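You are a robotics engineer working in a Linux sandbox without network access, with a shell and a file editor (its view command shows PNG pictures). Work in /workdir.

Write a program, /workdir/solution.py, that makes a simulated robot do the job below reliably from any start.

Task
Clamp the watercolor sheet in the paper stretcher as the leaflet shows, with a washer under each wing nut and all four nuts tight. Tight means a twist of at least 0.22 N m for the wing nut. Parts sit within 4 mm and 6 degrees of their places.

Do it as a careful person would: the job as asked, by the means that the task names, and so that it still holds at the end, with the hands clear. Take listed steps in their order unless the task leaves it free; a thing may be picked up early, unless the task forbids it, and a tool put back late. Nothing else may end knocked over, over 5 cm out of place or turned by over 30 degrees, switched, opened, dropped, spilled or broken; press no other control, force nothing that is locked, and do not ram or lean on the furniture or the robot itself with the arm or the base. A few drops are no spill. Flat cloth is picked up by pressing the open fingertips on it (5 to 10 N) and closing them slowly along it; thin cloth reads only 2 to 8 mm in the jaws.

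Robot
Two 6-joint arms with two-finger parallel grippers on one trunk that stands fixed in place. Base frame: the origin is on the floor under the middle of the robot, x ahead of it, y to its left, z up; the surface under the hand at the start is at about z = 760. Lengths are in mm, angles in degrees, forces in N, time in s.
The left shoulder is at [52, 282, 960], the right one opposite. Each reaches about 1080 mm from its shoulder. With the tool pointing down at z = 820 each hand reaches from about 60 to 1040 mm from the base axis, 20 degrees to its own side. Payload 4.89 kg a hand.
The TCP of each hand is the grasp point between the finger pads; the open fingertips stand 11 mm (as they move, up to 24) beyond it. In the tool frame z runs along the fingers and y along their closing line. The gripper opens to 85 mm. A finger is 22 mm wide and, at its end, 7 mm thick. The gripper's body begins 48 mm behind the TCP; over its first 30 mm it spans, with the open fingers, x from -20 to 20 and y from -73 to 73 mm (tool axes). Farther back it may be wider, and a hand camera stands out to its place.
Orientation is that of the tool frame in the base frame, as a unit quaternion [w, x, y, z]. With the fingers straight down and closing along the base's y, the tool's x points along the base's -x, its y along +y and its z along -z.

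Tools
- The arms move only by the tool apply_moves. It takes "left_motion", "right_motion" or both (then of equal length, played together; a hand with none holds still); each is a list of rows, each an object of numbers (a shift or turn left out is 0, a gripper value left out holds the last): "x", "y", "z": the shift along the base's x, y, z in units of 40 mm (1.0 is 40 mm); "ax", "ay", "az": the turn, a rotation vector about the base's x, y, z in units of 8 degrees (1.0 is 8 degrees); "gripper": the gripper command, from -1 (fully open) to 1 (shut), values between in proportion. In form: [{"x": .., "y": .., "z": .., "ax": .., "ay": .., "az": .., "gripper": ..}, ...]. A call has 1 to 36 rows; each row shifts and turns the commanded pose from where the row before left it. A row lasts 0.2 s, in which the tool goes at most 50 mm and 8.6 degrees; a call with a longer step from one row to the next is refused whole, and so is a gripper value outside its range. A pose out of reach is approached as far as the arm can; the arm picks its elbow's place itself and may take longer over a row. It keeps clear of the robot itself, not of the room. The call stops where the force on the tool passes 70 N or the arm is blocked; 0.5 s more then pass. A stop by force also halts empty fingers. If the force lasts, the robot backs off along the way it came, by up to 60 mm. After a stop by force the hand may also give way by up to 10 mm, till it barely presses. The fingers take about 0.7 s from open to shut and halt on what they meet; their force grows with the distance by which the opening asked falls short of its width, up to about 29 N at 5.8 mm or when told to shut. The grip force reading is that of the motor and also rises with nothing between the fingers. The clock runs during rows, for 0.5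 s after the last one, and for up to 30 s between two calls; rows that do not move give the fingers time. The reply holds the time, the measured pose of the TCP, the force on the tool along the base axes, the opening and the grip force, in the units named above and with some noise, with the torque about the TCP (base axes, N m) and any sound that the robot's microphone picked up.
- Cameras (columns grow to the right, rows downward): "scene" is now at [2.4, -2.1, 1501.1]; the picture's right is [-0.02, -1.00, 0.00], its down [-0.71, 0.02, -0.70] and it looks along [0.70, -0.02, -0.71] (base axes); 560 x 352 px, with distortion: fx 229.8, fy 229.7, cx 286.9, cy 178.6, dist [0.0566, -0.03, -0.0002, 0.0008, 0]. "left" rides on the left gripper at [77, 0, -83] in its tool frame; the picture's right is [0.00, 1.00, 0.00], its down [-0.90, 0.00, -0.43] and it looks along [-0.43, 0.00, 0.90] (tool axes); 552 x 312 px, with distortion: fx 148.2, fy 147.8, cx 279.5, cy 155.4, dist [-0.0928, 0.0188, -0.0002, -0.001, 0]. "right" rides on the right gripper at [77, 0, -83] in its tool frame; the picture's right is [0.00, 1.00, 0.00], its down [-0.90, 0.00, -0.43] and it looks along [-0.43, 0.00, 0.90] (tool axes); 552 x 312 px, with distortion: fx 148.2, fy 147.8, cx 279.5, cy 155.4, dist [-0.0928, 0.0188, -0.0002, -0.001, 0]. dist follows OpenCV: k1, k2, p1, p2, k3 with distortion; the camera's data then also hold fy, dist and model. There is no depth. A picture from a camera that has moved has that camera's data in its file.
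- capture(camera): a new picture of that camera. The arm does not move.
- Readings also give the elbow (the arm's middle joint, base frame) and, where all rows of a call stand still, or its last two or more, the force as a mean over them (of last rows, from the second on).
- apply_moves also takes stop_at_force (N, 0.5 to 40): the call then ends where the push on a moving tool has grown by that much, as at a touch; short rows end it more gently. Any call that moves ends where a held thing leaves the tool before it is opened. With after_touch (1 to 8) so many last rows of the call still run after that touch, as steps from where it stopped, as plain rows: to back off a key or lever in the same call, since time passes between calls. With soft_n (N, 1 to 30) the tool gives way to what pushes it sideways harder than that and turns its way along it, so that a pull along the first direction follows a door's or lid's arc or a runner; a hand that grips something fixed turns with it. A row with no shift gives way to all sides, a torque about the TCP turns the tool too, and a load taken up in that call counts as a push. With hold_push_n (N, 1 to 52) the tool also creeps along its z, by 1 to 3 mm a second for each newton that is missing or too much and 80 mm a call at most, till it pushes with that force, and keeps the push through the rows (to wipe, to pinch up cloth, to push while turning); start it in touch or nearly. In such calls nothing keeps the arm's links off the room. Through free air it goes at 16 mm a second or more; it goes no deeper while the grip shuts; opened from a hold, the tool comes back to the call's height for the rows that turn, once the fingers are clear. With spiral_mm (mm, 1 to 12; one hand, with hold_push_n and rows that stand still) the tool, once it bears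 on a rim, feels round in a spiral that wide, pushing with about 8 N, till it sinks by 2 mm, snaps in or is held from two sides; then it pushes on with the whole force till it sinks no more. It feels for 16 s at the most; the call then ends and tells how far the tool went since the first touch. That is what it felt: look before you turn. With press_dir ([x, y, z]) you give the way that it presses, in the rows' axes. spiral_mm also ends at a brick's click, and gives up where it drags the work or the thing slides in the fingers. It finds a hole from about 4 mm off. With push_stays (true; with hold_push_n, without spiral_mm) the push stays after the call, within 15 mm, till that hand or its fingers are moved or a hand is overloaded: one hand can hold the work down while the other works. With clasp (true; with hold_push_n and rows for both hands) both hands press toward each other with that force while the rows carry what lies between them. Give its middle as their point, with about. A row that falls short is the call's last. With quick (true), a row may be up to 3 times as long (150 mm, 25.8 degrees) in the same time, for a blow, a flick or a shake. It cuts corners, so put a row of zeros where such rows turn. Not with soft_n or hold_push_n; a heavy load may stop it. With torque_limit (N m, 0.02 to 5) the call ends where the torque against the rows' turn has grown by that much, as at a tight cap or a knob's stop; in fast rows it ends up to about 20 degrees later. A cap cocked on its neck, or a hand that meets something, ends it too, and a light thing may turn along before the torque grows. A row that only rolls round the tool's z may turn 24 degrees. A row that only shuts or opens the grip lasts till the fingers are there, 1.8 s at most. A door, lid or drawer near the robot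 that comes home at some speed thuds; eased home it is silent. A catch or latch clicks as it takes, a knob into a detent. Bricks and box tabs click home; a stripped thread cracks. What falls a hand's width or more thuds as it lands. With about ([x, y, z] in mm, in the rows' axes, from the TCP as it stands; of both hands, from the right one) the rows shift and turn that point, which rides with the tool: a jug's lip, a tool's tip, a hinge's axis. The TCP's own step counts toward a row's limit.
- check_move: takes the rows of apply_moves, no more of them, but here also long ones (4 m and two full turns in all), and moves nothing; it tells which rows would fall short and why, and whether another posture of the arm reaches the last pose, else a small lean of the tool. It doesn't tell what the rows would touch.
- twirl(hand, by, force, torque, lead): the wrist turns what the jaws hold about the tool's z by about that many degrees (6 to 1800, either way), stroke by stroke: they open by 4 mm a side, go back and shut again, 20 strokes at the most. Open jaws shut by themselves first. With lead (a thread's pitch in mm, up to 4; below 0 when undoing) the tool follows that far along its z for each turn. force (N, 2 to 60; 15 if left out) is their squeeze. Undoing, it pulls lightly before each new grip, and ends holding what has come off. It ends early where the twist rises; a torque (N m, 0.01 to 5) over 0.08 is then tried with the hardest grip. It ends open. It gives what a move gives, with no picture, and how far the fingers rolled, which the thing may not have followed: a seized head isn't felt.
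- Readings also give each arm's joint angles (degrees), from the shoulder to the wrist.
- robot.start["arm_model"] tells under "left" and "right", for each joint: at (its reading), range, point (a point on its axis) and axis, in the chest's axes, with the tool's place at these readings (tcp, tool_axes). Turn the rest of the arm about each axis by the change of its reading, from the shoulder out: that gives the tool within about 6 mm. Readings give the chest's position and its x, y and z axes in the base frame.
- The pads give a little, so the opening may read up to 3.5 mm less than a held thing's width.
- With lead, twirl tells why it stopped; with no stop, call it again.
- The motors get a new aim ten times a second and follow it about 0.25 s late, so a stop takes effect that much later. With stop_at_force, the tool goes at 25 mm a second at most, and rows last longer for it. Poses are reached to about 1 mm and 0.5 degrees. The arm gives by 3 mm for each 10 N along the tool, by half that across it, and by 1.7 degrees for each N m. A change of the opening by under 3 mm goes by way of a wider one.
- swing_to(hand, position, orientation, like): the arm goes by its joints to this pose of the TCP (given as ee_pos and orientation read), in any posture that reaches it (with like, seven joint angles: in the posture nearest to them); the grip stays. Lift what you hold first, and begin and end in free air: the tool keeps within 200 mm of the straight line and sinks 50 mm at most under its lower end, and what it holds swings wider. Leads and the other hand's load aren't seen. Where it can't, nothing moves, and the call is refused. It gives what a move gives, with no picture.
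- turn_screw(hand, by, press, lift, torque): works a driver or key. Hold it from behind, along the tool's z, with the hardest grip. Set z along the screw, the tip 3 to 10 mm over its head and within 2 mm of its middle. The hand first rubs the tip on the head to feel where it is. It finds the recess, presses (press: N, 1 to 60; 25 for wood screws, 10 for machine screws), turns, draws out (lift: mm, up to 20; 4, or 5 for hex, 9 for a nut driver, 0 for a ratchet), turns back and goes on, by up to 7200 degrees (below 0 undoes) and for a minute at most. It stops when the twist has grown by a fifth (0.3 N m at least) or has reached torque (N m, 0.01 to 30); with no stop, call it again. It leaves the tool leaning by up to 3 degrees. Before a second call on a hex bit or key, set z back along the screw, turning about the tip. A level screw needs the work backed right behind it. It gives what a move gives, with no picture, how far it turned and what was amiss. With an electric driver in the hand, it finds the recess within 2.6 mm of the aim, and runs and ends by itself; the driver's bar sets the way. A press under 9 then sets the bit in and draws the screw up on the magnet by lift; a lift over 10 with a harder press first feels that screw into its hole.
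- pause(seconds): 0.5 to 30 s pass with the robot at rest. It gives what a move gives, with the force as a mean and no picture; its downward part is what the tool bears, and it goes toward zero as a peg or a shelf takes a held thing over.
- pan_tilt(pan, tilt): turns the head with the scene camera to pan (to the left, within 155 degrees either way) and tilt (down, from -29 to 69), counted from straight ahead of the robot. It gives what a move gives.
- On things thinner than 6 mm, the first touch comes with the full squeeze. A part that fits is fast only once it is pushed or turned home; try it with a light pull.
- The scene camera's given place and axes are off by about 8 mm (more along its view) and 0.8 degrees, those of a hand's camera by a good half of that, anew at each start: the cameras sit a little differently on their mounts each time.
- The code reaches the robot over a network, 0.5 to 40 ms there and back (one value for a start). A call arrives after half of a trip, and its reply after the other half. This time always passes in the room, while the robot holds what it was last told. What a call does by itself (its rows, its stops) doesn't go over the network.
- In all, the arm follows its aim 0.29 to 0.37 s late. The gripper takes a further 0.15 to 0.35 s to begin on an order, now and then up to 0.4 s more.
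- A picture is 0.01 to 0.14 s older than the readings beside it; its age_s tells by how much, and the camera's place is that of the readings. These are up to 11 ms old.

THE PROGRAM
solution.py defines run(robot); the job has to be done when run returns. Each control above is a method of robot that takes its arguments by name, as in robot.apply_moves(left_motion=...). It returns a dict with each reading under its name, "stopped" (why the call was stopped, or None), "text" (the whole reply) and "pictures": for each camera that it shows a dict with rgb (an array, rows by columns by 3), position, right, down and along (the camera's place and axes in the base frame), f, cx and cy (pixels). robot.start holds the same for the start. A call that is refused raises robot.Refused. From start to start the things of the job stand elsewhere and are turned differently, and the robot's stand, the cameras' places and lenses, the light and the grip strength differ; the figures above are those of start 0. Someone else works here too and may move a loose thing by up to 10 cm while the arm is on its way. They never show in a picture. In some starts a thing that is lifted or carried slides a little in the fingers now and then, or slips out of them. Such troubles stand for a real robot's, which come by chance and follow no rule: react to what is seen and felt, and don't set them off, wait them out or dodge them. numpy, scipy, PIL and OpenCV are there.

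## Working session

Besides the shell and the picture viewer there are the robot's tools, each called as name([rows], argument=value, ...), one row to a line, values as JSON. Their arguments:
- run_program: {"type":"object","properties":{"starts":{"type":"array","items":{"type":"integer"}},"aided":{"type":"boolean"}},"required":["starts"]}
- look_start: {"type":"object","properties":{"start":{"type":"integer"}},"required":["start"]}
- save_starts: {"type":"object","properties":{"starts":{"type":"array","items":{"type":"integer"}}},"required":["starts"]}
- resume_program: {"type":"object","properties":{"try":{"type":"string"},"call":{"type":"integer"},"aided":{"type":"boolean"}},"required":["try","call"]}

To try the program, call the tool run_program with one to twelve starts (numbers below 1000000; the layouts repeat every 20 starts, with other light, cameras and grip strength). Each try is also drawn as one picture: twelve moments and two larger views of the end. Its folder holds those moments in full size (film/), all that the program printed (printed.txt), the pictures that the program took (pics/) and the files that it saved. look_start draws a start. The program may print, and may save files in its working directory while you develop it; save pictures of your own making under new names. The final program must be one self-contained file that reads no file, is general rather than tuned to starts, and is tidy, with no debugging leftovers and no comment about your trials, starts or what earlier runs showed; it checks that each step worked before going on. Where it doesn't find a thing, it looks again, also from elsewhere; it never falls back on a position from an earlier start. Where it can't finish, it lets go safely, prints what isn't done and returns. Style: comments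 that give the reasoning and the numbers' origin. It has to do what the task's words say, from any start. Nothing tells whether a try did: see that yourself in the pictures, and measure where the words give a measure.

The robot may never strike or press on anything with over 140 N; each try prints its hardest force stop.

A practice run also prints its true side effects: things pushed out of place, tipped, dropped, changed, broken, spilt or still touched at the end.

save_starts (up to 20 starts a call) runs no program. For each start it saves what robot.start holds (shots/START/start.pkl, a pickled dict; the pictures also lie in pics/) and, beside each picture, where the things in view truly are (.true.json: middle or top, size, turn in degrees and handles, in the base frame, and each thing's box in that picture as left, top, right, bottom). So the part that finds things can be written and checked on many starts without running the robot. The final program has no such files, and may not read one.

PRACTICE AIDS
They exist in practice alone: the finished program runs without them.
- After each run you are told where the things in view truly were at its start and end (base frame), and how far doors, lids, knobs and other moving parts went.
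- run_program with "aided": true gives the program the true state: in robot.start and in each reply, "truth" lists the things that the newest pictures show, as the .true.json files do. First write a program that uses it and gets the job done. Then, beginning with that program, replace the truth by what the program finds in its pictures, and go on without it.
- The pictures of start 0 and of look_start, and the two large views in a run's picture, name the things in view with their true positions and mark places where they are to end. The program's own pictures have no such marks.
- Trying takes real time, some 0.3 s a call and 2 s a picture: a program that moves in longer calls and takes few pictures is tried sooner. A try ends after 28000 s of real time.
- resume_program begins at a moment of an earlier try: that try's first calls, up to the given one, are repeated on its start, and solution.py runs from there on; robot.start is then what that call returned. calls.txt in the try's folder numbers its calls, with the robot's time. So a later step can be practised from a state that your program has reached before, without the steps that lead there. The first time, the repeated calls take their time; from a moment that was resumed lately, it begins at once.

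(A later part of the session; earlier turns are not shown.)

```bash
cd /workdir && cat build.sh && wc -l src/*.py && cat src/a_geometry.py src/b_vision.py
```

```text
#!/bin/bash
cd /workdir
if [ "$1" = final ]; then cat src/[a-z]_*.py | grep -v '#D$' > solution.py; else cat src/[a-z]_*.py hooks.py $@ > solution.py; fi
python3 -c "import ast;ast.parse(open('/workdir/solution.py').read())" && wc -l solution.py
  175 src/a_geometry.py
  306 src/b_vision.py
  278 src/c_finding.py
  215 src/d_motion.py
  284 src/e_place.py
  682 src/f_job.py
 1940 total
import itertools

import cv2
import numpy as np
from scipy.optimize import least_squares
from scipy.spatial.transform import Rotation

# ------------------------------------------------------------------------------------------
# Geometry.  Millimetres and degrees throughout; part sizes are measured from close pictures.
# ------------------------------------------------------------------------------------------
UP = np.array([0.0, 0.0, 1.0])
TABLE_Z = 760.0                 # given with the robot, like the two figures below
CAMERA_IN_TOOL = np.array([77.0, 0.0, -83.0])
FULL_OPENING = 85.0

BASE_SIZE = (236.0, 170.0, 20.0)             # its edges are eased by 1.75 mm
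STUD_X, STUD_Y, STUD_TOP = 92.0, 61.0, 47.0     # in the base's frame, from its underside
SHEET_SIZE = (210.0, 148.0, 0.8)
BAR_WIDTH, BAR_HEIGHT = 26.0, 14.0              # the laps are 26 mm long and half as high
PLAY = 0.7                                      # of a bar's holes on their studs, either way
WASHER_RADIUS, WASHER_HEIGHT = 10.0, 5.0
HUB_RADIUS, HUB_HEIGHT = 7.0, 10.5
BOARD_HEIGHT = 8.0                              # the grey boards that the parts come on
REST_HEIGHT, PEG_HEIGHT = 24.0, 15.0            # of the sheet and the washers as they come
SHEET_TOP = BASE_SIZE[2] + SHEET_SIZE[2]        # heights in the stretcher's frame
FRAME_TOP = SHEET_TOP + BAR_HEIGHT
NUT_SEAT = FRAME_TOP + WASHER_HEIGHT
LEVELS = TABLE_Z + np.array([0.0, BOARD_HEIGHT, PEG_HEIGHT, SHEET_TOP, FRAME_TOP])     # what a small part may lie on


def vec(x=0.0, y=0.0, z=0.0):
    return np.array([x, y, z], float)


def unit(v):
    return v / np.linalg.norm(v, axis=-1, keepdims=True)


def turn(rotvec):
    return Rotation.from_rotvec(rotvec, degrees=True).as_matrix()


def rotvec(matrix):
    return Rotation.from_matrix(matrix).as_rotvec(degrees=True)


def wrap(angle, period=360.0):
    return (angle + period / 2) % period - period / 2


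def heading(v):
    return float(np.degrees(np.arctan2(v[1], v[0])))


def toward(yaw):
    return vec(np.cos(np.radians(yaw)), np.sin(np.radians(yaw)))


def lean(v):
    """Angle between a direction and straight up."""
    return float(np.degrees(np.arccos(np.clip(v[2], -1, 1))))


class Pose:
    """A place p and axes R (columns); a * b chains two poses, a(x) maps points."""

    def __init__(self, p=(0, 0, 0), R=np.eye(3)):
        self.p, self.R = np.array(p, float), np.array(R, float)

    def __call__(self, points):
        return np.asarray(points, float) @ self.R.T + self.p

    def __mul__(self, other):
        return Pose(self(other.p), self.R @ other.R)

    def inverse(self):
        return Pose(-self.R.T @ self.p, self.R.T)

    def moved(self, shift, spin=(0, 0, 0)):
        """Shifted, and turned about its own place; both along the outer frame's axes."""
        return Pose(self.p + shift, turn(spin) @ self.R)

    @property
    def yaw(self):
        return heading(self.R[:, 0])


def flat(p, yaw=0.0):
    return Pose(p, turn(UP * yaw))


def facing(pose, yaw):
    """The same pose of a part that is alike end for end, with its x within 90 degrees of yaw."""
    return pose if abs(wrap(pose.yaw - yaw)) <= 90 else pose * flat((0, 0, 0), 180)


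def apart(a, b):
    """The distance between two points as seen from above."""
    return float(np.hypot(*(a - b)[:2]))


def downward(yaw=0.0, tilt=0.0):
    """Tool axes with the fingers down.  The camera looks along yaw; tilt swings them back."""
    return turn(UP * yaw) @ turn((0, tilt, 0)) @ np.diag([-1.0, 1.0, -1.0])


def fingertip(opening):
    """How far the tips stand beyond the TCP: they swing on 57 mm links, from 11 to 24 mm."""
    return 24.2 - 57.0 + np.sqrt(57.0 ** 2 - (opening / 2 - 6.0) ** 2)


def rolled(pose, angle):
    """The pose turned about its own x."""
    return pose * Pose(R=turn((angle, 0, 0)))


def rolled_by(pose):
    """How far a pose is rolled about its x, to the nearest quarter turn."""
    return 90 * round(heading(pose.R[2, ::-1]) / 90)


def box(xs, ys, zs):
    return np.array(list(itertools.product(xs, ys, zs)), float)


def disc(radius, z, centre=(0.0, 0.0), corners=24):
    a = np.linspace(0, 2 * np.pi, corners, endpoint=False)
    return np.c_[centre[0] + radius * np.cos(a), centre[1] + radius * np.sin(a), np.full(corners, z)]


class Shape:
    """A part as its colour, convex solids (corner lists) and the lower and upper rim of each hole.

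    `spacing` is that of the points on its outline, `mouth` the height at which a stud enters it.
    """

    def __init__(self, name, colour, solids, holes=(), spacing=4.0, mouth=0.0):
        self.name, self.colour, self.solids, self.holes = name, colour, solids, holes
        self.spacing, self.mouth = spacing, mouth
        self.corners = np.concatenate(solids)
        self.length = np.ptp(self.corners[:, 0])
        self.spine = np.outer(np.linspace(-0.4, 0.4, 9), (self.length, 0, 0))


def bar_shape(name, hole_x, lap_zs):
    half, sides = BAR_WIDTH / 2, (-BAR_WIDTH / 2, BAR_WIDTH / 2)
    solids = [box((half - hole_x, hole_x - half), sides, (-7, 7)),
              box((-hole_x - half, hole_x + half), sides, lap_zs)]
    holes = [[disc(3.5, z, (s * hole_x, 0), 12) for z in lap_zs] for s in (1, -1)]
    return Shape(name, "mahogany", solids, holes, 3.0, lap_zs[0])


def wing(side):
    profile = [(5.5, 3), (11, 4.5), (16, 10), (17, 14), (15.5, 18.5), (13, 20), (9.5, 19.5), (7, 15), (5.5, 10)]
    return np.array([(side * r, y, z) for r, z in profile for y in (-1.8, 1.8)])


STUDS = np.array([(STUD_X, STUD_Y), (-STUD_X, -STUD_Y), (STUD_X, -STUD_Y), (-STUD_X, STUD_Y)])

# Frames: x along the length (the wings), z up; the origin is under the middle, for bars in it.
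BASE = Shape("stretcher", "pine", [np.r_[box((-118, 118), (-85, 85), (1.75, BASE_SIZE[2] - 1.75)),
                                         box((-116.25, 116.25), (-83.25, 83.25), (0, BASE_SIZE[2]))]])
SHEET = Shape("sheet", "white", [box((-105, 105), (-74, 74), (0, SHEET_SIZE[2]))],
              [[disc(4.5, z, s, 12) for z in (0, SHEET_SIZE[2])] for s in STUDS])
BAR_SIDES = PLAY + BAR_WIDTH * np.array([-0.5, 0.5])       # of a fitted bar, outward from its studs
FRAME = Shape("frame", "mahogany",
              [box((-105, 105), s * (STUD_Y + BAR_SIDES), (SHEET_TOP, FRAME_TOP)) for s in (1, -1)]
              + [box(s * (STUD_X + BAR_SIDES), (-74, 74), (SHEET_TOP, FRAME_TOP)) for s in (1, -1)])
SHORT_BAR = bar_shape("short bar", STUD_Y, (-7, 0))
LONG_BAR = bar_shape("long bar", STUD_X, (0, 7))
BARS = (SHORT_BAR, LONG_BAR)
WASHER = Shape("washer", "nylon", [np.r_[disc(WASHER_RADIUS, 0), disc(WASHER_RADIUS, WASHER_HEIGHT)]], (), 1.5)
NUT = Shape("wing nut", "brass", [np.r_[disc(HUB_RADIUS, 0), disc(6.3, HUB_HEIGHT)], wing(1), wing(-1)], (), 1.2)


# ------------------------------------------------------------------------------------------
# Pictures
# ------------------------------------------------------------------------------------------
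def ramp(x, low, high):
    return np.clip((x - low) / (high - low), 0.0, 1.0)


def sample(image, uv, how=cv2.INTER_LINEAR):
    uv = np.asarray(uv, np.float32)
    return cv2.remap(image, uv[..., 0], uv[..., 1], how)


def peak_offset(before, at, after):
    """Where a parabola through three samples peaks, from the middle one."""
    return np.clip((before - after) / np.minimum(2 * (before - 2 * at + after), -1e-9), -0.5, 0.5)


class View:
    """One picture with its camera; `tool` and `opening` tell where the own fingers hide things."""

    def __init__(self, picture, mount=np.zeros(6), cast=None, tool=None, opening=FULL_OPENING):
        self.rgb = np.asarray(picture["rgb"], np.float32)
        u, _, vt = np.linalg.svd(np.array([picture[k] for k in ("right", "down", "along")], float).T)
        self.given = Pose(picture["position"], u @ vt)
        self.focal = np.array([picture["f"], picture.get("fy", picture["f"])])
        self.middle = np.array([picture["cx"], picture["cy"]])
        self.dist = np.array(picture.get("dist", np.zeros(5)), float)
        self.tool, self.opening = tool, opening
        self.cast = self.own_cast() if cast is None else cast
        self.set_mount(mount)

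    def set_mount(self, mount):
        """Corrects the given camera pose by a shift and a turn in the camera's own axes."""
        self.camera = self.given * Pose(mount[:3], turn(mount[3:]))
        self.cache = {}

    def own_cast(self):
        """The median log colour ratios: most of the room is near grey, so this is the cast."""
        part = self.rgb[:self.rgb.shape[0] * 2 // 3] + 3
        return np.median(np.log(part[..., :2] / part[..., 1:]).reshape(-1, 2), axis=0)

    def distort(self, x, y):
        k1, k2, p1, p2, k3 = self.dist
        r2 = x * x + y * y
        gain = 1 + r2 * (k1 + r2 * (k2 + r2 * k3))
        return (x * gain + 2 * p1 * x * y + p2 * (r2 + 2 * x * x),
                y * gain + p1 * (r2 + 2 * y * y) + 2 * p2 * x * y)

    def project(self, points):
        q = (np.asarray(points, float) - self.camera.p) @ self.camera.R
        # The lens polynomial folds back far outside the picture, so such points are pushed away.
        off_axis = np.hypot(q[..., 0], q[..., 1])
        limit = 2.4 if self.dist[1] >= 0 else 1.6
        depth = np.maximum(q[..., 2], off_axis / limit + 1e-6)
        uv = np.stack(self.distort(q[..., 0] / depth, q[..., 1] / depth), -1) * self.focal
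        return self.middle + uv * np.where(depth > q[..., 2], 3.0, 1.0)[..., None]

    def plan(self, image, area, z, step=1.0, how=cv2.INTER_LINEAR):
        """The image as seen from above on the level z; rows run along x, columns along y."""
        x, y = np.meshgrid(np.arange(area[0], area[1], step), np.arange(area[2], area[3], step), indexing="ij")
        return sample(image, self.project(np.stack([x, y, np.full_like(x, z)], -1)), how)

    def paint(self, solids, pose, grow=0):
        """The mask of convex solids; their edges are cut up because the lens bends them."""
        mask = np.zeros(self.rgb.shape[:2], np.uint8)
        for solid in solids:
            ring = pose(solid)[self.hull(pose(solid))]
            dense = np.linspace(ring, np.roll(ring, -1, 0), 8, endpoint=False).swapaxes(0, 1)
            cv2.fillPoly(mask, [np.int32(self.project(dense.reshape(-1, 3)) * 8)], 1, shift=3)
        return cv2.dilate(mask, np.ones((2 * grow + 1,) * 2, np.uint8))

    def gnomonic(self, points, toward):
        """Central projection on a plane that faces `toward`; straight lines stay straight."""
        axis = unit(toward - self.camera.p)
        across = unit(np.cross(self.camera.R[:, 1], axis))
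        d = points - self.camera.p
        return 1000 * np.c_[d @ across, d @ np.cross(axis, across)] / np.maximum(d @ axis, 1.0)[:, None]

    def hull(self, points):
        xy = self.gnomonic(points, points.mean(0)).astype(np.float32)
        return cv2.convexHull(xy, returnPoints=False).ravel()

    @property
    def clear(self):
        """1 where the picture shows the room, 0 at its border and on the own gripper."""
        if "clear" not in self.cache:
            mask = np.zeros(self.rgb.shape[:2], np.uint8)
            mask[2:-2, 20:-20] = 1
            if self.tool is not None:
                tip, gap = fingertip(self.opening), self.opening / 2
                solids = [box((-20, 20), (-75, 75), (-75, tip - 62))]
                for s in (1, -1):
                    solids.append(box((-11, 11), (s * gap, s * (gap + 8)), (tip - 40, tip)))
                    solids.append(np.r_[box((-11, 11), (s * gap, s * (gap + 9)), (tip - 8,)),
                                        box((-18, 18), (s * gap, s * (gap + 22)), (tip - 42,)),
                                        box((-20, 20), (0, s * 72), (-70,))])
                mask[self.paint(solids, self.tool, 2) > 0] = 0
            self.cache["clear"] = mask
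        return self.cache["clear"]

    @property
    def logs(self):
        """Each pixel's log brightness, and its log ratios red/green and green/blue less the cast."""
        if "logs" not in self.cache:
            red, green, blue = cv2.split(np.log(cv2.GaussianBlur(self.rgb, (0, 0), 0.6) + 3))
            self.cache["logs"] = np.float32(np.dstack([green, red - green - self.cast[0], green - blue - self.cast[1]]))
        return self.cache["logs"]

    def colour(self, name):
        """How much each pixel looks like a material, 0 to 1.

        As (red/green, green/blue) the cloth reads (0, 0), the grey boards (-0.06, -0.12), the
        base (0.06, 0.12), the bars (0.25, 0.1), red print (0.7, -0.2) and brass (0.2, 0.8).
        """
        if name not in self.cache:
            bright, red, yellow = cv2.split(self.logs)
            light = bright - np.median(bright[:len(bright) * 2 // 3])
            if name == "pine":
                like = ramp(red + yellow, 0.03, 0.16) * ramp(red, 0.22, 0.14) * ramp(yellow, 0.45, 0.3)
            elif name == "mahogany":
                like = (ramp(red, 0.06, 0.17) * ramp(red - yellow, -0.12, -0.02) * ramp(red - yellow, 0.5, 0.35)
                        * ramp(yellow, -0.16, -0.08))
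            elif name == "wood":
                like = np.maximum(self.colour("pine"), self.colour("mahogany"))
            elif name == "brass":
                like = ramp(yellow + 0.25 * np.clip(-light, -0.5, 0.6), 0.3, 0.6) * ramp(red, 0.5, 0.35)
            elif name == "nylon":       # small and white: lighter than what lies around it
                nearby = cv2.medianBlur(self.rgb[..., 1].astype(np.uint8), 41) + 3.0
                like = ramp(bright - np.log(nearby), 0.05, 0.4) * ramp(red + yellow, 0.22, 0.12)
            else:                       # paper: in the hand's shadow it is no lighter than most of the room
                like = ramp(light, -0.35, 0.8) * ramp(red + yellow, 0.12, 0.04)
            self.cache[name] = like.astype(np.float32)
        return self.cache[name]


def calibrate(views, area):
    """Finds how a hand camera really sits, from the cloth's print seen in several poses.

    The right mount makes all views agree on the table's plane.
    """
    mount, half = np.zeros(6), 10
    for reach in (26, 4, 3):        # the given mount can put the print 25 mm off
        for view in views:
            view.set_mount(mount)
        plans = [v.plan(v.rgb.mean(2), area, TABLE_Z, 1.0, cv2.INTER_CUBIC) for v in views]
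        margin = np.ones((2 * (half + min(reach, 12)) + 1,) * 2, np.uint8)
        usable = [cv2.erode(v.plan(v.clear, area, TABLE_Z, 1.0, cv2.INTER_NEAREST), margin, borderValue=0)
                  for v in views]
        padded = [cv2.copyMakeBorder(p, *[reach] * 4, cv2.BORDER_REPLICATE) for p in plans]
        pairs = []
        for i, j in itertools.combinations(range(len(views)), 2):
            corners = cv2.goodFeaturesToTrack(plans[i], 100, 0.01, 10, mask=usable[i] & usable[j], blockSize=9)
            found = []
            for c, r in ([] if corners is None else corners[:, 0].astype(int)):
                match = cv2.matchTemplate(
                    padded[j][r - half:r + half + 2 * reach + 1, c - half:c + half + 2 * reach + 1],
                    plans[i][r - half:r + half + 1, c - half:c + half + 1], cv2.TM_CCOEFF_NORMED)
                a, b = np.unravel_index(match.argmax(), match.shape)
                if match[a, b] > 0.85 and 0 < a < 2 * reach and 0 < b < 2 * reach:
                    spot = vec(area[0] + r, area[2] + c, TABLE_Z)
                    found.append((spot, spot + vec(a - reach + peak_offset(*match[a - 1:a + 2, b]),
                                                   b - reach + peak_offset(*match[a, b - 1:b + 2]))))
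            if found:
                pairs.append([(views[k].given, views[k].camera.inverse()(spots))
                              for k, spots in zip((i, j), np.swapaxes(found, 0, 1))])
        if sum(len(pair[0][1]) for pair in pairs) < 40:
            break

        def landing(x, given, rays):
            camera = given * Pose(x[:3], turn(x[3:]))
            rays = rays @ camera.R.T
            return camera.p[:2] + rays[:, :2] * (TABLE_Z - camera.p[2]) / rays[:, 2:]

        def misfit(x):
            return np.concatenate([(landing(x, *a) - landing(x, *b)).ravel() for a, b in pairs])

        mount = least_squares(misfit, mount, loss="cauchy", f_scale=0.4 if reach < 10 else 1.0).x
    return mount


# ------------------------------------------------------------------------------------------
# Fitting a part's outline to pictures
# ------------------------------------------------------------------------------------------
ON_LEVEL = (50, 50, 0, 0, 0, 30)        # how freely a fit may shift (mm) and turn (degrees)
ANY_WAY = (50, 50, 50, 30, 30, 30)


def outline(shape, pose, view):
    """Points of the part's visible outline, the picture's direction out of the part, and which are on holes."""
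    solids = [pose(s) for s in shape.solids]
    middle = pose(shape.corners).mean(0)
    flats = [view.gnomonic(s, middle).astype(np.float32) for s in solids]
    hulls = [cv2.convexHull(f, returnPoints=False).ravel() for f in flats]
    rings = [(k, solids[k][h], 1) for k, h in enumerate(hulls)]
    rims = [pose(hole[int(pose.R[2, 2] > 0)]) for hole in shape.holes if abs(pose.R[2, 2]) > 0.6]
    rings += [(None, rim[view.hull(rim)], -1) for rim in rims]
    points, ahead, signs = [], [], []
    for k, ring, sign in rings:
        edges = np.roll(ring, -1, 0) - ring
        lengths = np.linalg.norm(edges, axis=1)
        ends = np.cumsum(lengths)
        along = np.arange(0.5 * shape.spacing, ends[-1], shape.spacing if sign > 0 else 1.5)
        n = np.searchsorted(ends, along)
        spots = ring[n] + edges[n] * (1 - (ends[n] - along) / lengths[n])[:, None]
        xy = view.gnomonic(spots, middle)
        outward = view.gnomonic(spots + 0.1 * unit(edges[n]), middle) - xy
        outward = unit(np.c_[outward[:, 1], -outward[:, 0]] + 1e-12)
        keep = np.ones(len(spots), bool)
        if k is not None:       # where another of its solids lies right outside, there is no outline
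            probes = xy + outward * 700 / np.linalg.norm(middle - view.camera.p)
            for other, (f, h) in enumerate(zip(flats, hulls)):
                if other != k:
                    keep &= [cv2.pointPolygonTest(f[h], (float(x), float(y)), False) < 0 for x, y in probes]
        points.append(spots[keep])
        ahead.append(spots[keep] + 0.1 * unit(edges[n])[keep])
        signs.append(np.full(keep.sum(), sign))
    points, ahead, signs = map(np.concatenate, (points, ahead, signs))
    tangent = unit(view.project(ahead) - view.project(points) + 1e-12)
    return points, np.c_[tangent[:, 1], -tangent[:, 0]] * signs[:, None], signs < 0


def find_edges(shape, pose, view, reach, clear):
    """Looks up to `reach` pixels across the outline for the part's edge.

    An edge is where the colour changes most while the part's own colour ends.  Returns the
    points, their directions, where the edge was found, how plain it is there (0 to 1), and
    which points are on holes.
    """
    points, normals, on_hole = outline(shape, pose, view)
    uv = view.project(points)
    steps = np.arange(-reach - 2.5, reach + 2.6, 0.5)
    seen = sample(clear, uv[:, None] + normals[:, None] * vec(-2, 0, 2)[:, None], cv2.INTER_NEAREST).all(1)
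    if seen.sum() < 4:
        return points[:0], normals[:0], uv[:0], np.zeros(0), on_hole[:0]
    points, normals, uv, on_hole = points[seen], normals[seen], uv[seen], on_hole[seen]
    lines = uv[:, None] + normals[:, None] * steps[:, None]
    sideways = 0.8 * np.c_[normals[:, 1], -normals[:, 0]][:, None]
    rgb = sum(sample(view.rgb, lines + s * sideways, cv2.INTER_CUBIC) for s in (-1, 0, 1)) / 3
    like = sample(view.colour(shape.colour), lines)
    if shape.colour == "mahogany":      # a bar's hole shows its own dark wall, so it goes by brightness
        light = rgb.mean(2)
        like[on_hole] = (light / (light.max(1, keepdims=True) + 1))[on_hole]
    n = len(steps)
    ending = sum(like[:, 5 - k:n - 5 - k] - like[:, 5 + k:n - 5 + k] for k in (2, 3, 4, 5)) / 4
    change = np.linalg.norm(rgb[:, 6:n - 4] - rgb[:, 4:n - 6], axis=2)
    inner = steps[5:-5]
    score = np.maximum(ending, 0) * change * np.exp(-0.5 * (inner / (reach + 0.5)) ** 2)
    score *= sample(clear, lines[:, 5:-5], cv2.INTER_NEAREST)
    rows, best = np.arange(len(uv)), np.clip(score.argmax(1), 1, len(inner) - 2)
    plain = ramp(ending[rows, best], 0.08, 0.35) * ramp(change[rows, best], 1.5, 6.0)
    for _ in range(2):                  # climb to the steepest point, which blur does not shift
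        near = np.stack([change[rows, best + k] for k in (-1, 0, 1)])
        best = np.clip(best + near.argmax(0) - 1, 1, len(inner) - 2)
    offset = inner[best] + 0.5 * peak_offset(*(change[rows, best + k] for k in (-1, 0, 1)))
    return points, normals, uv + normals * offset[:, None], plain, on_hole


def fit(shape, start, views, freedom=ANY_WAY, reaches=(6, 4, 2, 1.5), axes=np.eye(3), hidden=()):
    """Moves a part's pose until its outline lies on the edges in the pictures.

    `freedom` is the expected size of the shifts along and the turns about `axes` (0: none);
    `hidden` lists (shape, pose) of things in front.  The returned pose carries `quality`, the
    share of its visible outline that lies on an edge, and `holes`, the same for its holes alone.
    """
    freedom = np.array(freedom, float)
    masks = []
    for view in views:
        mask = view.clear.copy()
        for other, where in hidden:
            mask[view.paint(other.solids, where, 2) > 0] = 0
        masks.append(mask)

    def posed(x):
        return start.moved(axes @ (x[:3] * freedom[:3]), axes @ (x[3:] * freedom[3:]))

    def gaps(x, found):
        pose = posed(x)
        return np.concatenate([((v.project(pose(local)) - at) * normals).sum(1) for v, local, normals, at in found])

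    x = np.zeros(6)
    for reach in reaches:
        pose, found, plain, on_hole = posed(x), [], [], []
        for view, mask in zip(views, masks):
            points, normals, at, clarity, holes = find_edges(shape, pose, view, reach, mask)
            found.append((view, pose.inverse()(points), normals, at))
            plain.append(clarity)
            on_hole.append(holes)
        plain, on_hole = np.concatenate(plain), np.concatenate(on_hole)
        gap = gaps(x, found)
        if len(gap) == 0:
            break
        slope = np.stack([(gaps(x + 1e-3 * e, found) - gap) / 1e-3 for e in np.eye(6)], 1)
        step = np.zeros(6)
        for scale in np.geomspace(reach, max(0.3, reach / 4), 6):
            # Neighbouring points err together, hence an error of a whole pixel for each of them.
            weight = plain / (1 + ((gap + slope @ step) / scale) ** 2)
            step = -np.linalg.solve(slope.T @ (weight[:, None] * slope) + np.eye(6), slope.T @ (weight * gap) + x)
        x = x + step
    pose = posed(x)
    gap = gaps(x, found)
    agrees = plain * ramp(np.abs(gap), 1.0, 0.5)
    pose.quality = float(agrees.mean()) if len(gap) >= 12 else 0.0
    pose.holes = float(agrees[on_hole].mean()) if on_hole.any() else 0.0
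    return pose
```

```bash
cd /workdir && cat src/c_finding.py
```

```text
# ------------------------------------------------------------------------------------------
# Finding the parts
# ------------------------------------------------------------------------------------------
def around(p, reach):
    """A square area (x from, x to, y from, y to) about a point."""
    return p[0] - reach, p[0] + reach, p[1] - reach, p[1] + reach


def evidence(views, colour, area, z, step):
    """Plans of where a colour is, as the mean of the views that see each spot, and of what is seen."""
    seen = sum(v.plan(v.clear.astype(np.float32), area, z, step) for v in views)
    like = sum(v.plan(v.colour(colour) * v.clear, area, z, step) for v in views)
    return like / np.maximum(seen, 1.0), np.minimum(seen, 1.0)


def patches(views, colour, area, z, length, width, count, border=np.inf):
    """The places where a rectangle (or a border along its inside) has the colour and its surroundings do not."""
    step = float(np.clip(width / 8, 1.0, 4.0))
    like, seen = evidence(views, colour, area, z, step)
    rim = np.clip(width / 2, 6.0, 20.0)
    half = int((np.hypot(length, width) / 2 + rim) / step)
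    x, y = np.mgrid[-half:half + 1, -half:half + 1] * step

    def mean_over(region, if_unseen):
        """Hidden spots count for little, and against the part."""
        kernel = np.float32(region / region.sum())
        total, share = (cv2.filter2D(p, -1, kernel, borderType=cv2.BORDER_CONSTANT) for p in (like, seen))
        return (total + 0.2 * (1 - share) * if_unseen) / (share + 0.2 * (1 - share))

    yaws = np.arange(0.0, 180.0, 4.0 if length > 1.2 * width else 180.0)
    scores = []
    for c, s in zip(np.cos(np.radians(yaws)), np.sin(np.radians(yaws))):
        outside = np.maximum(np.abs(x * c + y * s) - length / 2, np.abs(y * c - x * s) - width / 2)
        inside = (outside < 0) & (outside > -border)
        scores.append(mean_over(inside, 0.0) - mean_over(~inside & (outside < rim), 0.7))
    scores, found = np.array(scores), []
    x, y = np.indices(like.shape) * step
    places = np.stack([x + area[0], y + area[2], np.full_like(x, z)], -1)
    while len(found) < count and scores.max() > 0.15:
        k, r, c = np.unravel_index(scores.argmax(), scores.shape)
        pose = flat(places[r, c], yaws[k])
        pose.contrast = float(scores[k, r, c])
        found.append(pose)
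        # Nothing else lies there, but one that lies across it may end close by.
        local = np.abs(pose.inverse()(places))
        overlap = (local[..., 0] < length * 0.75 + 4) & (local[..., 1] < width * 0.8 + 4)
        scores[(np.abs(wrap(yaws - yaws[k], 180)) < 45)[:, None, None] & overlap] = 0
    return found


def best_of(poses, least):
    """The best fit, or None where even that has less than this quality."""
    return max((p for p in poses if p.quality >= least), key=lambda p: p.quality, default=None)


def distinct(poses):
    """The poses without those that repeat an earlier one, as a nut's wing does its hub."""
    kept = []
    for pose in poses:
        if all(apart(pose.p, other.p) > 20 for other in kept):
            kept.append(pose)
    return kept


def find_sheet(views, area, z):
    """The leaflet is white too, but only the sheet has this very size and the four holes."""
    starts = patches(views, SHEET.colour, area, z, *SHEET_SIZE[:2], 3)
    poses = [fit(SHEET, p, views, (50, 50, 20, 5, 5, 30), (8, 6, 4, 2, 1.5)) for p in starts]
    return best_of([p for p in poses if (p.holes > 0.4 or p.quality > 0.7) and contrast(SHEET, p, views) > 0.15], 0.5)


def find_washers(views, area, levels):
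    """The washers that lie on any of these levels, best first."""
    poses = [fit(WASHER, p.moved(-UP * WASHER_HEIGHT), views, (10, 10, 0, 0, 0, 0), (3, 2, 1.5))
             for z in levels for p in patches(views, WASHER.colour, area, z + WASHER_HEIGHT, 17.0, 17.0, 6)]
    return distinct(sorted((p for p in poses if p.quality > 0.5 and contrast(WASHER, p, views) > 0.3),
                           key=lambda p: -p.quality))


def changes(before, now, area, count):
    """The washer-sized spots where two series of pictures from the same places differ most."""
    step, pixel, levels = 1.5, np.ones((3, 3), np.uint8), TABLE_Z + np.array([6.0, 22.0, 38.0])
    x, y = np.mgrid[area[0]:area[1]:step, area[2]:area[3]:step]
    maps = []
    for z in levels:
        total, weights = 0.0, 0.03
        for pair in zip(before, now):
            old, new = (view.plan(view.logs, area, z, step) for view in pair)
            seen = cv2.erode(np.minimum(*(view.plan(view.clear, area, z, step) for view in pair)), pixel)
            share = cv2.blur(np.float32(seen), (31, 31)) + 1e-3
            new -= cv2.blur((new - old) * seen[..., None], (31, 31)) / share[..., None]      # exposure and shadows
            excess = np.maximum(new - cv2.dilate(old, pixel), cv2.erode(old, pixel) - new)   # edges may be a pixel off
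            distance = np.hypot(x - pair[1].camera.p[0], y - pair[1].camera.p[1])
            weight = seen / (1 + (distance / 200) ** 2) ** 2
            total = total + weight * np.minimum(np.linalg.norm(np.maximum(excess, 0), axis=2), 0.2)
            weights = weights + weight
        spot, surroundings = (cv2.GaussianBlur(total / weights, (0, 0), size / step) for size in (5, 14))
        maps.append(spot - surroundings)
    maps, found = np.array(maps), []
    for _ in range(count):
        k, r, c = np.unravel_index(maps.argmax(), maps.shape)
        found.append(flat((x[r, c], y[r, c], levels[k])))
        found[-1].contrast = float(maps[k, r, c])
        maps[:, np.hypot(x - x[r, c], y - y[r, c]) < 22] = 0
    return found


def washer_likeness(pose, view, shifts):
    """How well a picture shows a washer with its middle at the pose, for each of many shifts.

    On white it shows only by its shading, so any edge along its rims counts.  That counts for less where
    its face is mottled or has no dark hole, and where its top is coloured or darker than what is around it.
    """
    moves = (view.project(pose.p + shifts) - view.project(pose.p))[:, None]

    def at(points, aside=0.0):
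        return sample(view.logs, view.project(pose(points)) + aside + moves)

    sight, up, circle = pose.R.T @ unit(view.camera.p - pose.p), pose.R[2], disc(1.0, 0, corners=20)
    face, near = UP * np.sign(sight[2]) * WASHER_HEIGHT / 2, circle[circle @ sight > 0.35]
    rims = np.r_[circle * WASHER_RADIUS + face, near * WASHER_RADIUS - face]
    along = 1.2 * unit(view.project(pose(rims + 0.01 * np.cross(UP, rims))) - view.project(pose(rims)))
    crosswise, lengthwise = (np.linalg.norm(at(rims, d) - at(rims, -d), axis=2) for d in (along[:, ::-1] * (1, -1), along))
    edges = (np.maximum(crosswise - lengthwise, 0) / (crosswise + 0.06)).mean(1)

    ring, facing_us = at(circle[::2] * 7 + face), ramp(abs(sight[2]), 0.25, 0.55)
    mottled = ramp(np.abs(ring[..., 0] - np.median(ring[..., 0], 1, keepdims=True)).mean(1), 0.04, 0.2)
    hole = ramp(np.quantile(ring[..., 0], 0.25, axis=1) - at(face[None])[:, 0, 0], 0.0, 0.3)
    top = ring if abs(up[2]) > 0.6 else at(circle[circle @ up > 0.7] * WASHER_RADIUS)
    ground = at(disc(16, 0, corners=12) @ view.camera.R.T @ pose.R)
    coloured = ramp(np.hypot(top[..., 1] + 0.02, top[..., 2] + 0.05), 0.08, 0.25).mean(1)
    darker = ramp(np.median(ground[..., 0], 1) - np.median(top[..., 0], 1), -0.15, 0.15)
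    return (edges * (1 - 0.7 * facing_us * mottled) * (0.75 + facing_us * (0.6 * hole - 0.35))
            * (1 - 0.8 * coloured) * (1 - 0.5 * darker))


def find_stray_washer(views, near):
    """A washer within 16 mm of a point, whether it lies, leans or stands on its rim."""
    def scores(pose, shifts):
        seen = [sample(view.clear, view.project(pose.p + shifts)[None])[0] for view in views]
        return sum(s * washer_likeness(pose, view, shifts) for s, view in zip(seen, views)) / np.maximum(sum(seen), 2)

    def best(poses, shifts):
        table = np.array([scores(pose, shifts) for pose in poses])
        k, n = np.unravel_index(table.argmax(), table.shape)
        pose = poses[k].moved(shifts[n])
        pose.quality = float(table[k, n])
        return pose

    def refined(pose, angles):
        for angle in angles:
            spins = {(0, 0, 0), (angle, 0, 0), (-angle, 0, 0), (0, angle, 0), (0, -angle, 0)}
            pose = best([pose * Pose(R=turn(spin)) for spin in spins], box(*[(-0.7, 0, 0.7)] * 3))
        # A straight edge passes for a washer on its rim, but does so just as well a little farther along.
        pose.quality -= scores(pose, disc(18, 0, corners=64)).max()
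        return pose

    starts, grid = [], box(range(-16, 17, 2), range(-16, 17, 2), LEVELS - TABLE_Z - PEG_HEIGHT)
    for tilt, step in ((0, 360), (25, 45), (48, 30), (70, 20), (90, 20)):
        R = turn((0, tilt, 0))
        middle = vec(*near[:2], TABLE_Z + PEG_HEIGHT + np.abs(R[2]) @ (WASHER_RADIUS, 0, WASHER_HEIGHT / 2))
        starts += [best([flat(middle, yaw) * Pose(R=R)], grid) for yaw in range(0, 180 if tilt == 90 else 360, step)]
    lying = refined(starts[0], (0, 0))
    free = best_of([refined(p, (10, 10, 5)) for p in sorted(starts, key=lambda p: -p.quality)[:8]], -1.0)
    pose = lying if lying.quality > free.quality - 0.06 else free      # it lies flat unless that fits clearly worse
    print("  stray", round(lying.quality, 2), lying.p, round(free.quality, 2), free.p, round(lean(free.R[:, 2])))  #D
    if pose.quality < 0.15:
        return None
    return rolled(pose, 180 * (pose.R[2, 2] < 0)) * Pose(-UP * WASHER_HEIGHT / 2)


def merit(bar):
    """How well a bar fits.  Upside down, a short one looks like the end of a long one, so upright comes first."""
    return bar.quality + 0.3 * bar.holes + 0.08 * (rolled_by(bar) == 0)


def fit_bar(shape, start, views, step):
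    """A bar may lean on an edge or have rolled over, which looks much alike, so its roll is tried in steps.

    Its holes tell it from other brown things; where they do not show, it has to fit better.
    """
    def plausible(pose):
        roll = rolled_by(pose)
        plain = pose.quality > (0.25 if pose.holes > 0.15 else 0.55)
        return plain and lean(rolled(pose, -roll).R[:, 2]) < (25 if roll else 42) and 0 < pose.p[2] - TABLE_Z < 65

    poses = (fit(shape, rolled(start, roll), views, reaches=(6, 4, 3, 2, 1.5)) for roll in range(0, 360, step))
    return max(filter(plausible, poses), key=merit, default=None)


def bar_spots(shape, views, area):
    """Where bars may be, best first.  They come on rests, with their middles about 20 mm over the table."""
    return [p for p in patches(views, shape.colour, area, TABLE_Z + 20, shape.length, BAR_WIDTH, 10) if p.contrast > 0.25]


def find_bars(views, area):
    """All bars in the area as (score, shape, pose), best first."""
    found = []
    for shape in BARS:
        for start in bar_spots(shape, views, area):
            pose = fit_bar(shape, start.moved(-UP * 3), views, 90)
            if pose is not None:
                found.append((merit(pose) + (pose.holes + start.contrast) / 3, shape, pose))
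    bars = []
    for score, shape, pose in sorted(found, key=lambda f: -f[0]):
        # A short bar also fits on part of a long one, and the other way round, but less well.
        offsets = [flat(other.p, other.yaw).inverse()(pose.p) for *_, other in bars]
        if not any(abs(d[0]) < 80 and abs(d[1]) < 14 for d in offsets):
            bars.append((score, shape, pose))
    return bars


def measure_bar(shape, guess, views):
    """A bar's exact pose from close pictures, or None where there is none or the other kind fits better.

    A guess from one picture may be off in height, and sideways by what that makes in a slanting view.
    """
    near = (flat((*guess((0, y, 0))[:2], TABLE_Z + z), guess.yaw) for y in range(-15, 16, 5) for z in range(7, 50, 5))
    pose = fit_bar(shape, max(near, key=lambda p: contrast(shape, p, views)), views, 15)
    if pose is None or pose.quality < 0.4:
        return None
    level = flat(pose.p, pose.yaw)
    for end in (1, -1):
        rival = fit_bar(BARS[shape is SHORT_BAR], level * Pose((end * (STUD_X - STUD_Y), 0, 0)), views, 90)
        if rival is not None and merit(rival) > merit(pose):
            return None
    level = fit(shape, rolled(level, rolled_by(pose)), views, (5, 5, 5, 0, 0, 5))
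    return level if level.quality > pose.quality - 0.04 else pose


def brass_spots(views, area):
    """Where nuts may be, best first: yellow print is thinner and paler than a nut's hub."""
    return [p for p in patches(views, "brass", area, TABLE_Z + 11, 13.0, 13.0, 16) if p.contrast > 0.2]


def contrast(shape, pose, views):
    """How much more the part's colour shows inside its outline than just outside."""
    values = []
    for view in views:
        inner = view.paint(shape.solids, pose)
        ring = cv2.dilate(inner, np.ones((7, 7), np.uint8)) - inner
        inner, ring = (inner & view.clear) > 0, (ring & view.clear) > 0
        if inner.any() and ring.any():
            values.append(view.colour(shape.colour)[inner].mean() - view.colour(shape.colour)[ring].mean())
    return float(np.mean(values)) if values else 0.0


def fit_nut(starts, views, count, freedom):
    """Fits the `count` starts that cover most brass.  A nut has so short an outline that its colour counts too."""
    poses = [fit(NUT, start, views, freedom, (4, 3, 3, 2, 2, 1.5))
             for start in sorted(starts, key=lambda p: -contrast(NUT, p, views))[:count]]
    for pose in poses:
        pose.quality = (pose.quality + contrast(NUT, pose, views)) / 2
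    return best_of(poses, -1.0)


def find_nut(views, near):
    """The full pose of the nut nearest to a point, whether it stands, is tipped onto a wing or lies."""
    area, peaks = around(near, 25.0), []
    for z in TABLE_Z + np.arange(6.0, 60.0, 3.0):      # the views that see it agree only at its true height
        likes, seen = np.swapaxes([evidence([v], "brass", area, z, 1.0) for v in views], 0, 1)
        like = cv2.GaussianBlur((likes + 1 - seen).min(0) * (seen.sum(0) > 1.5), (0, 0), 4.0)
        r, c = np.unravel_index(like.argmax(), like.shape)
        peaks.append((like[r, c], vec(area[0] + r, area[2] + c, z)))
    strength, middle = max(peaks, key=lambda peak: peak[0])
    if strength < 0.25:
        return None
    standing = [flat(middle, yaw) * Pose(-UP * 7) for yaw in range(0, 180, 12)]
    tipped = [flat(middle, yaw) * Pose(R=turn((0, 48, 0))) * Pose(-UP * 7) for yaw in range(0, 360, 20)]
    lying = [flat(middle, yaw) * Pose(R=turn((90, 0, 0))) * flat(-UP * 7, roll)
             for yaw in range(0, 360, 20) for roll in (-16, 16)]
    freedom = (10, 10, 10, 20, 20, 20)
    pose = best_of([fit_nut(starts, views, count, freedom) for starts, count in ((standing, 3), (tipped, 2), (lying, 4))], -1.0)
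    # The outline has near fits a little apart, so the best one is tried again from turned starts.
    turned = [pose * Pose(UP * 7, turn(spin)) * Pose(-UP * 7) for spin in np.r_[np.eye(3), -np.eye(3)] * 18]
    return best_of([pose, fit_nut(turned, views, 4, freedom)], 0.4)
```

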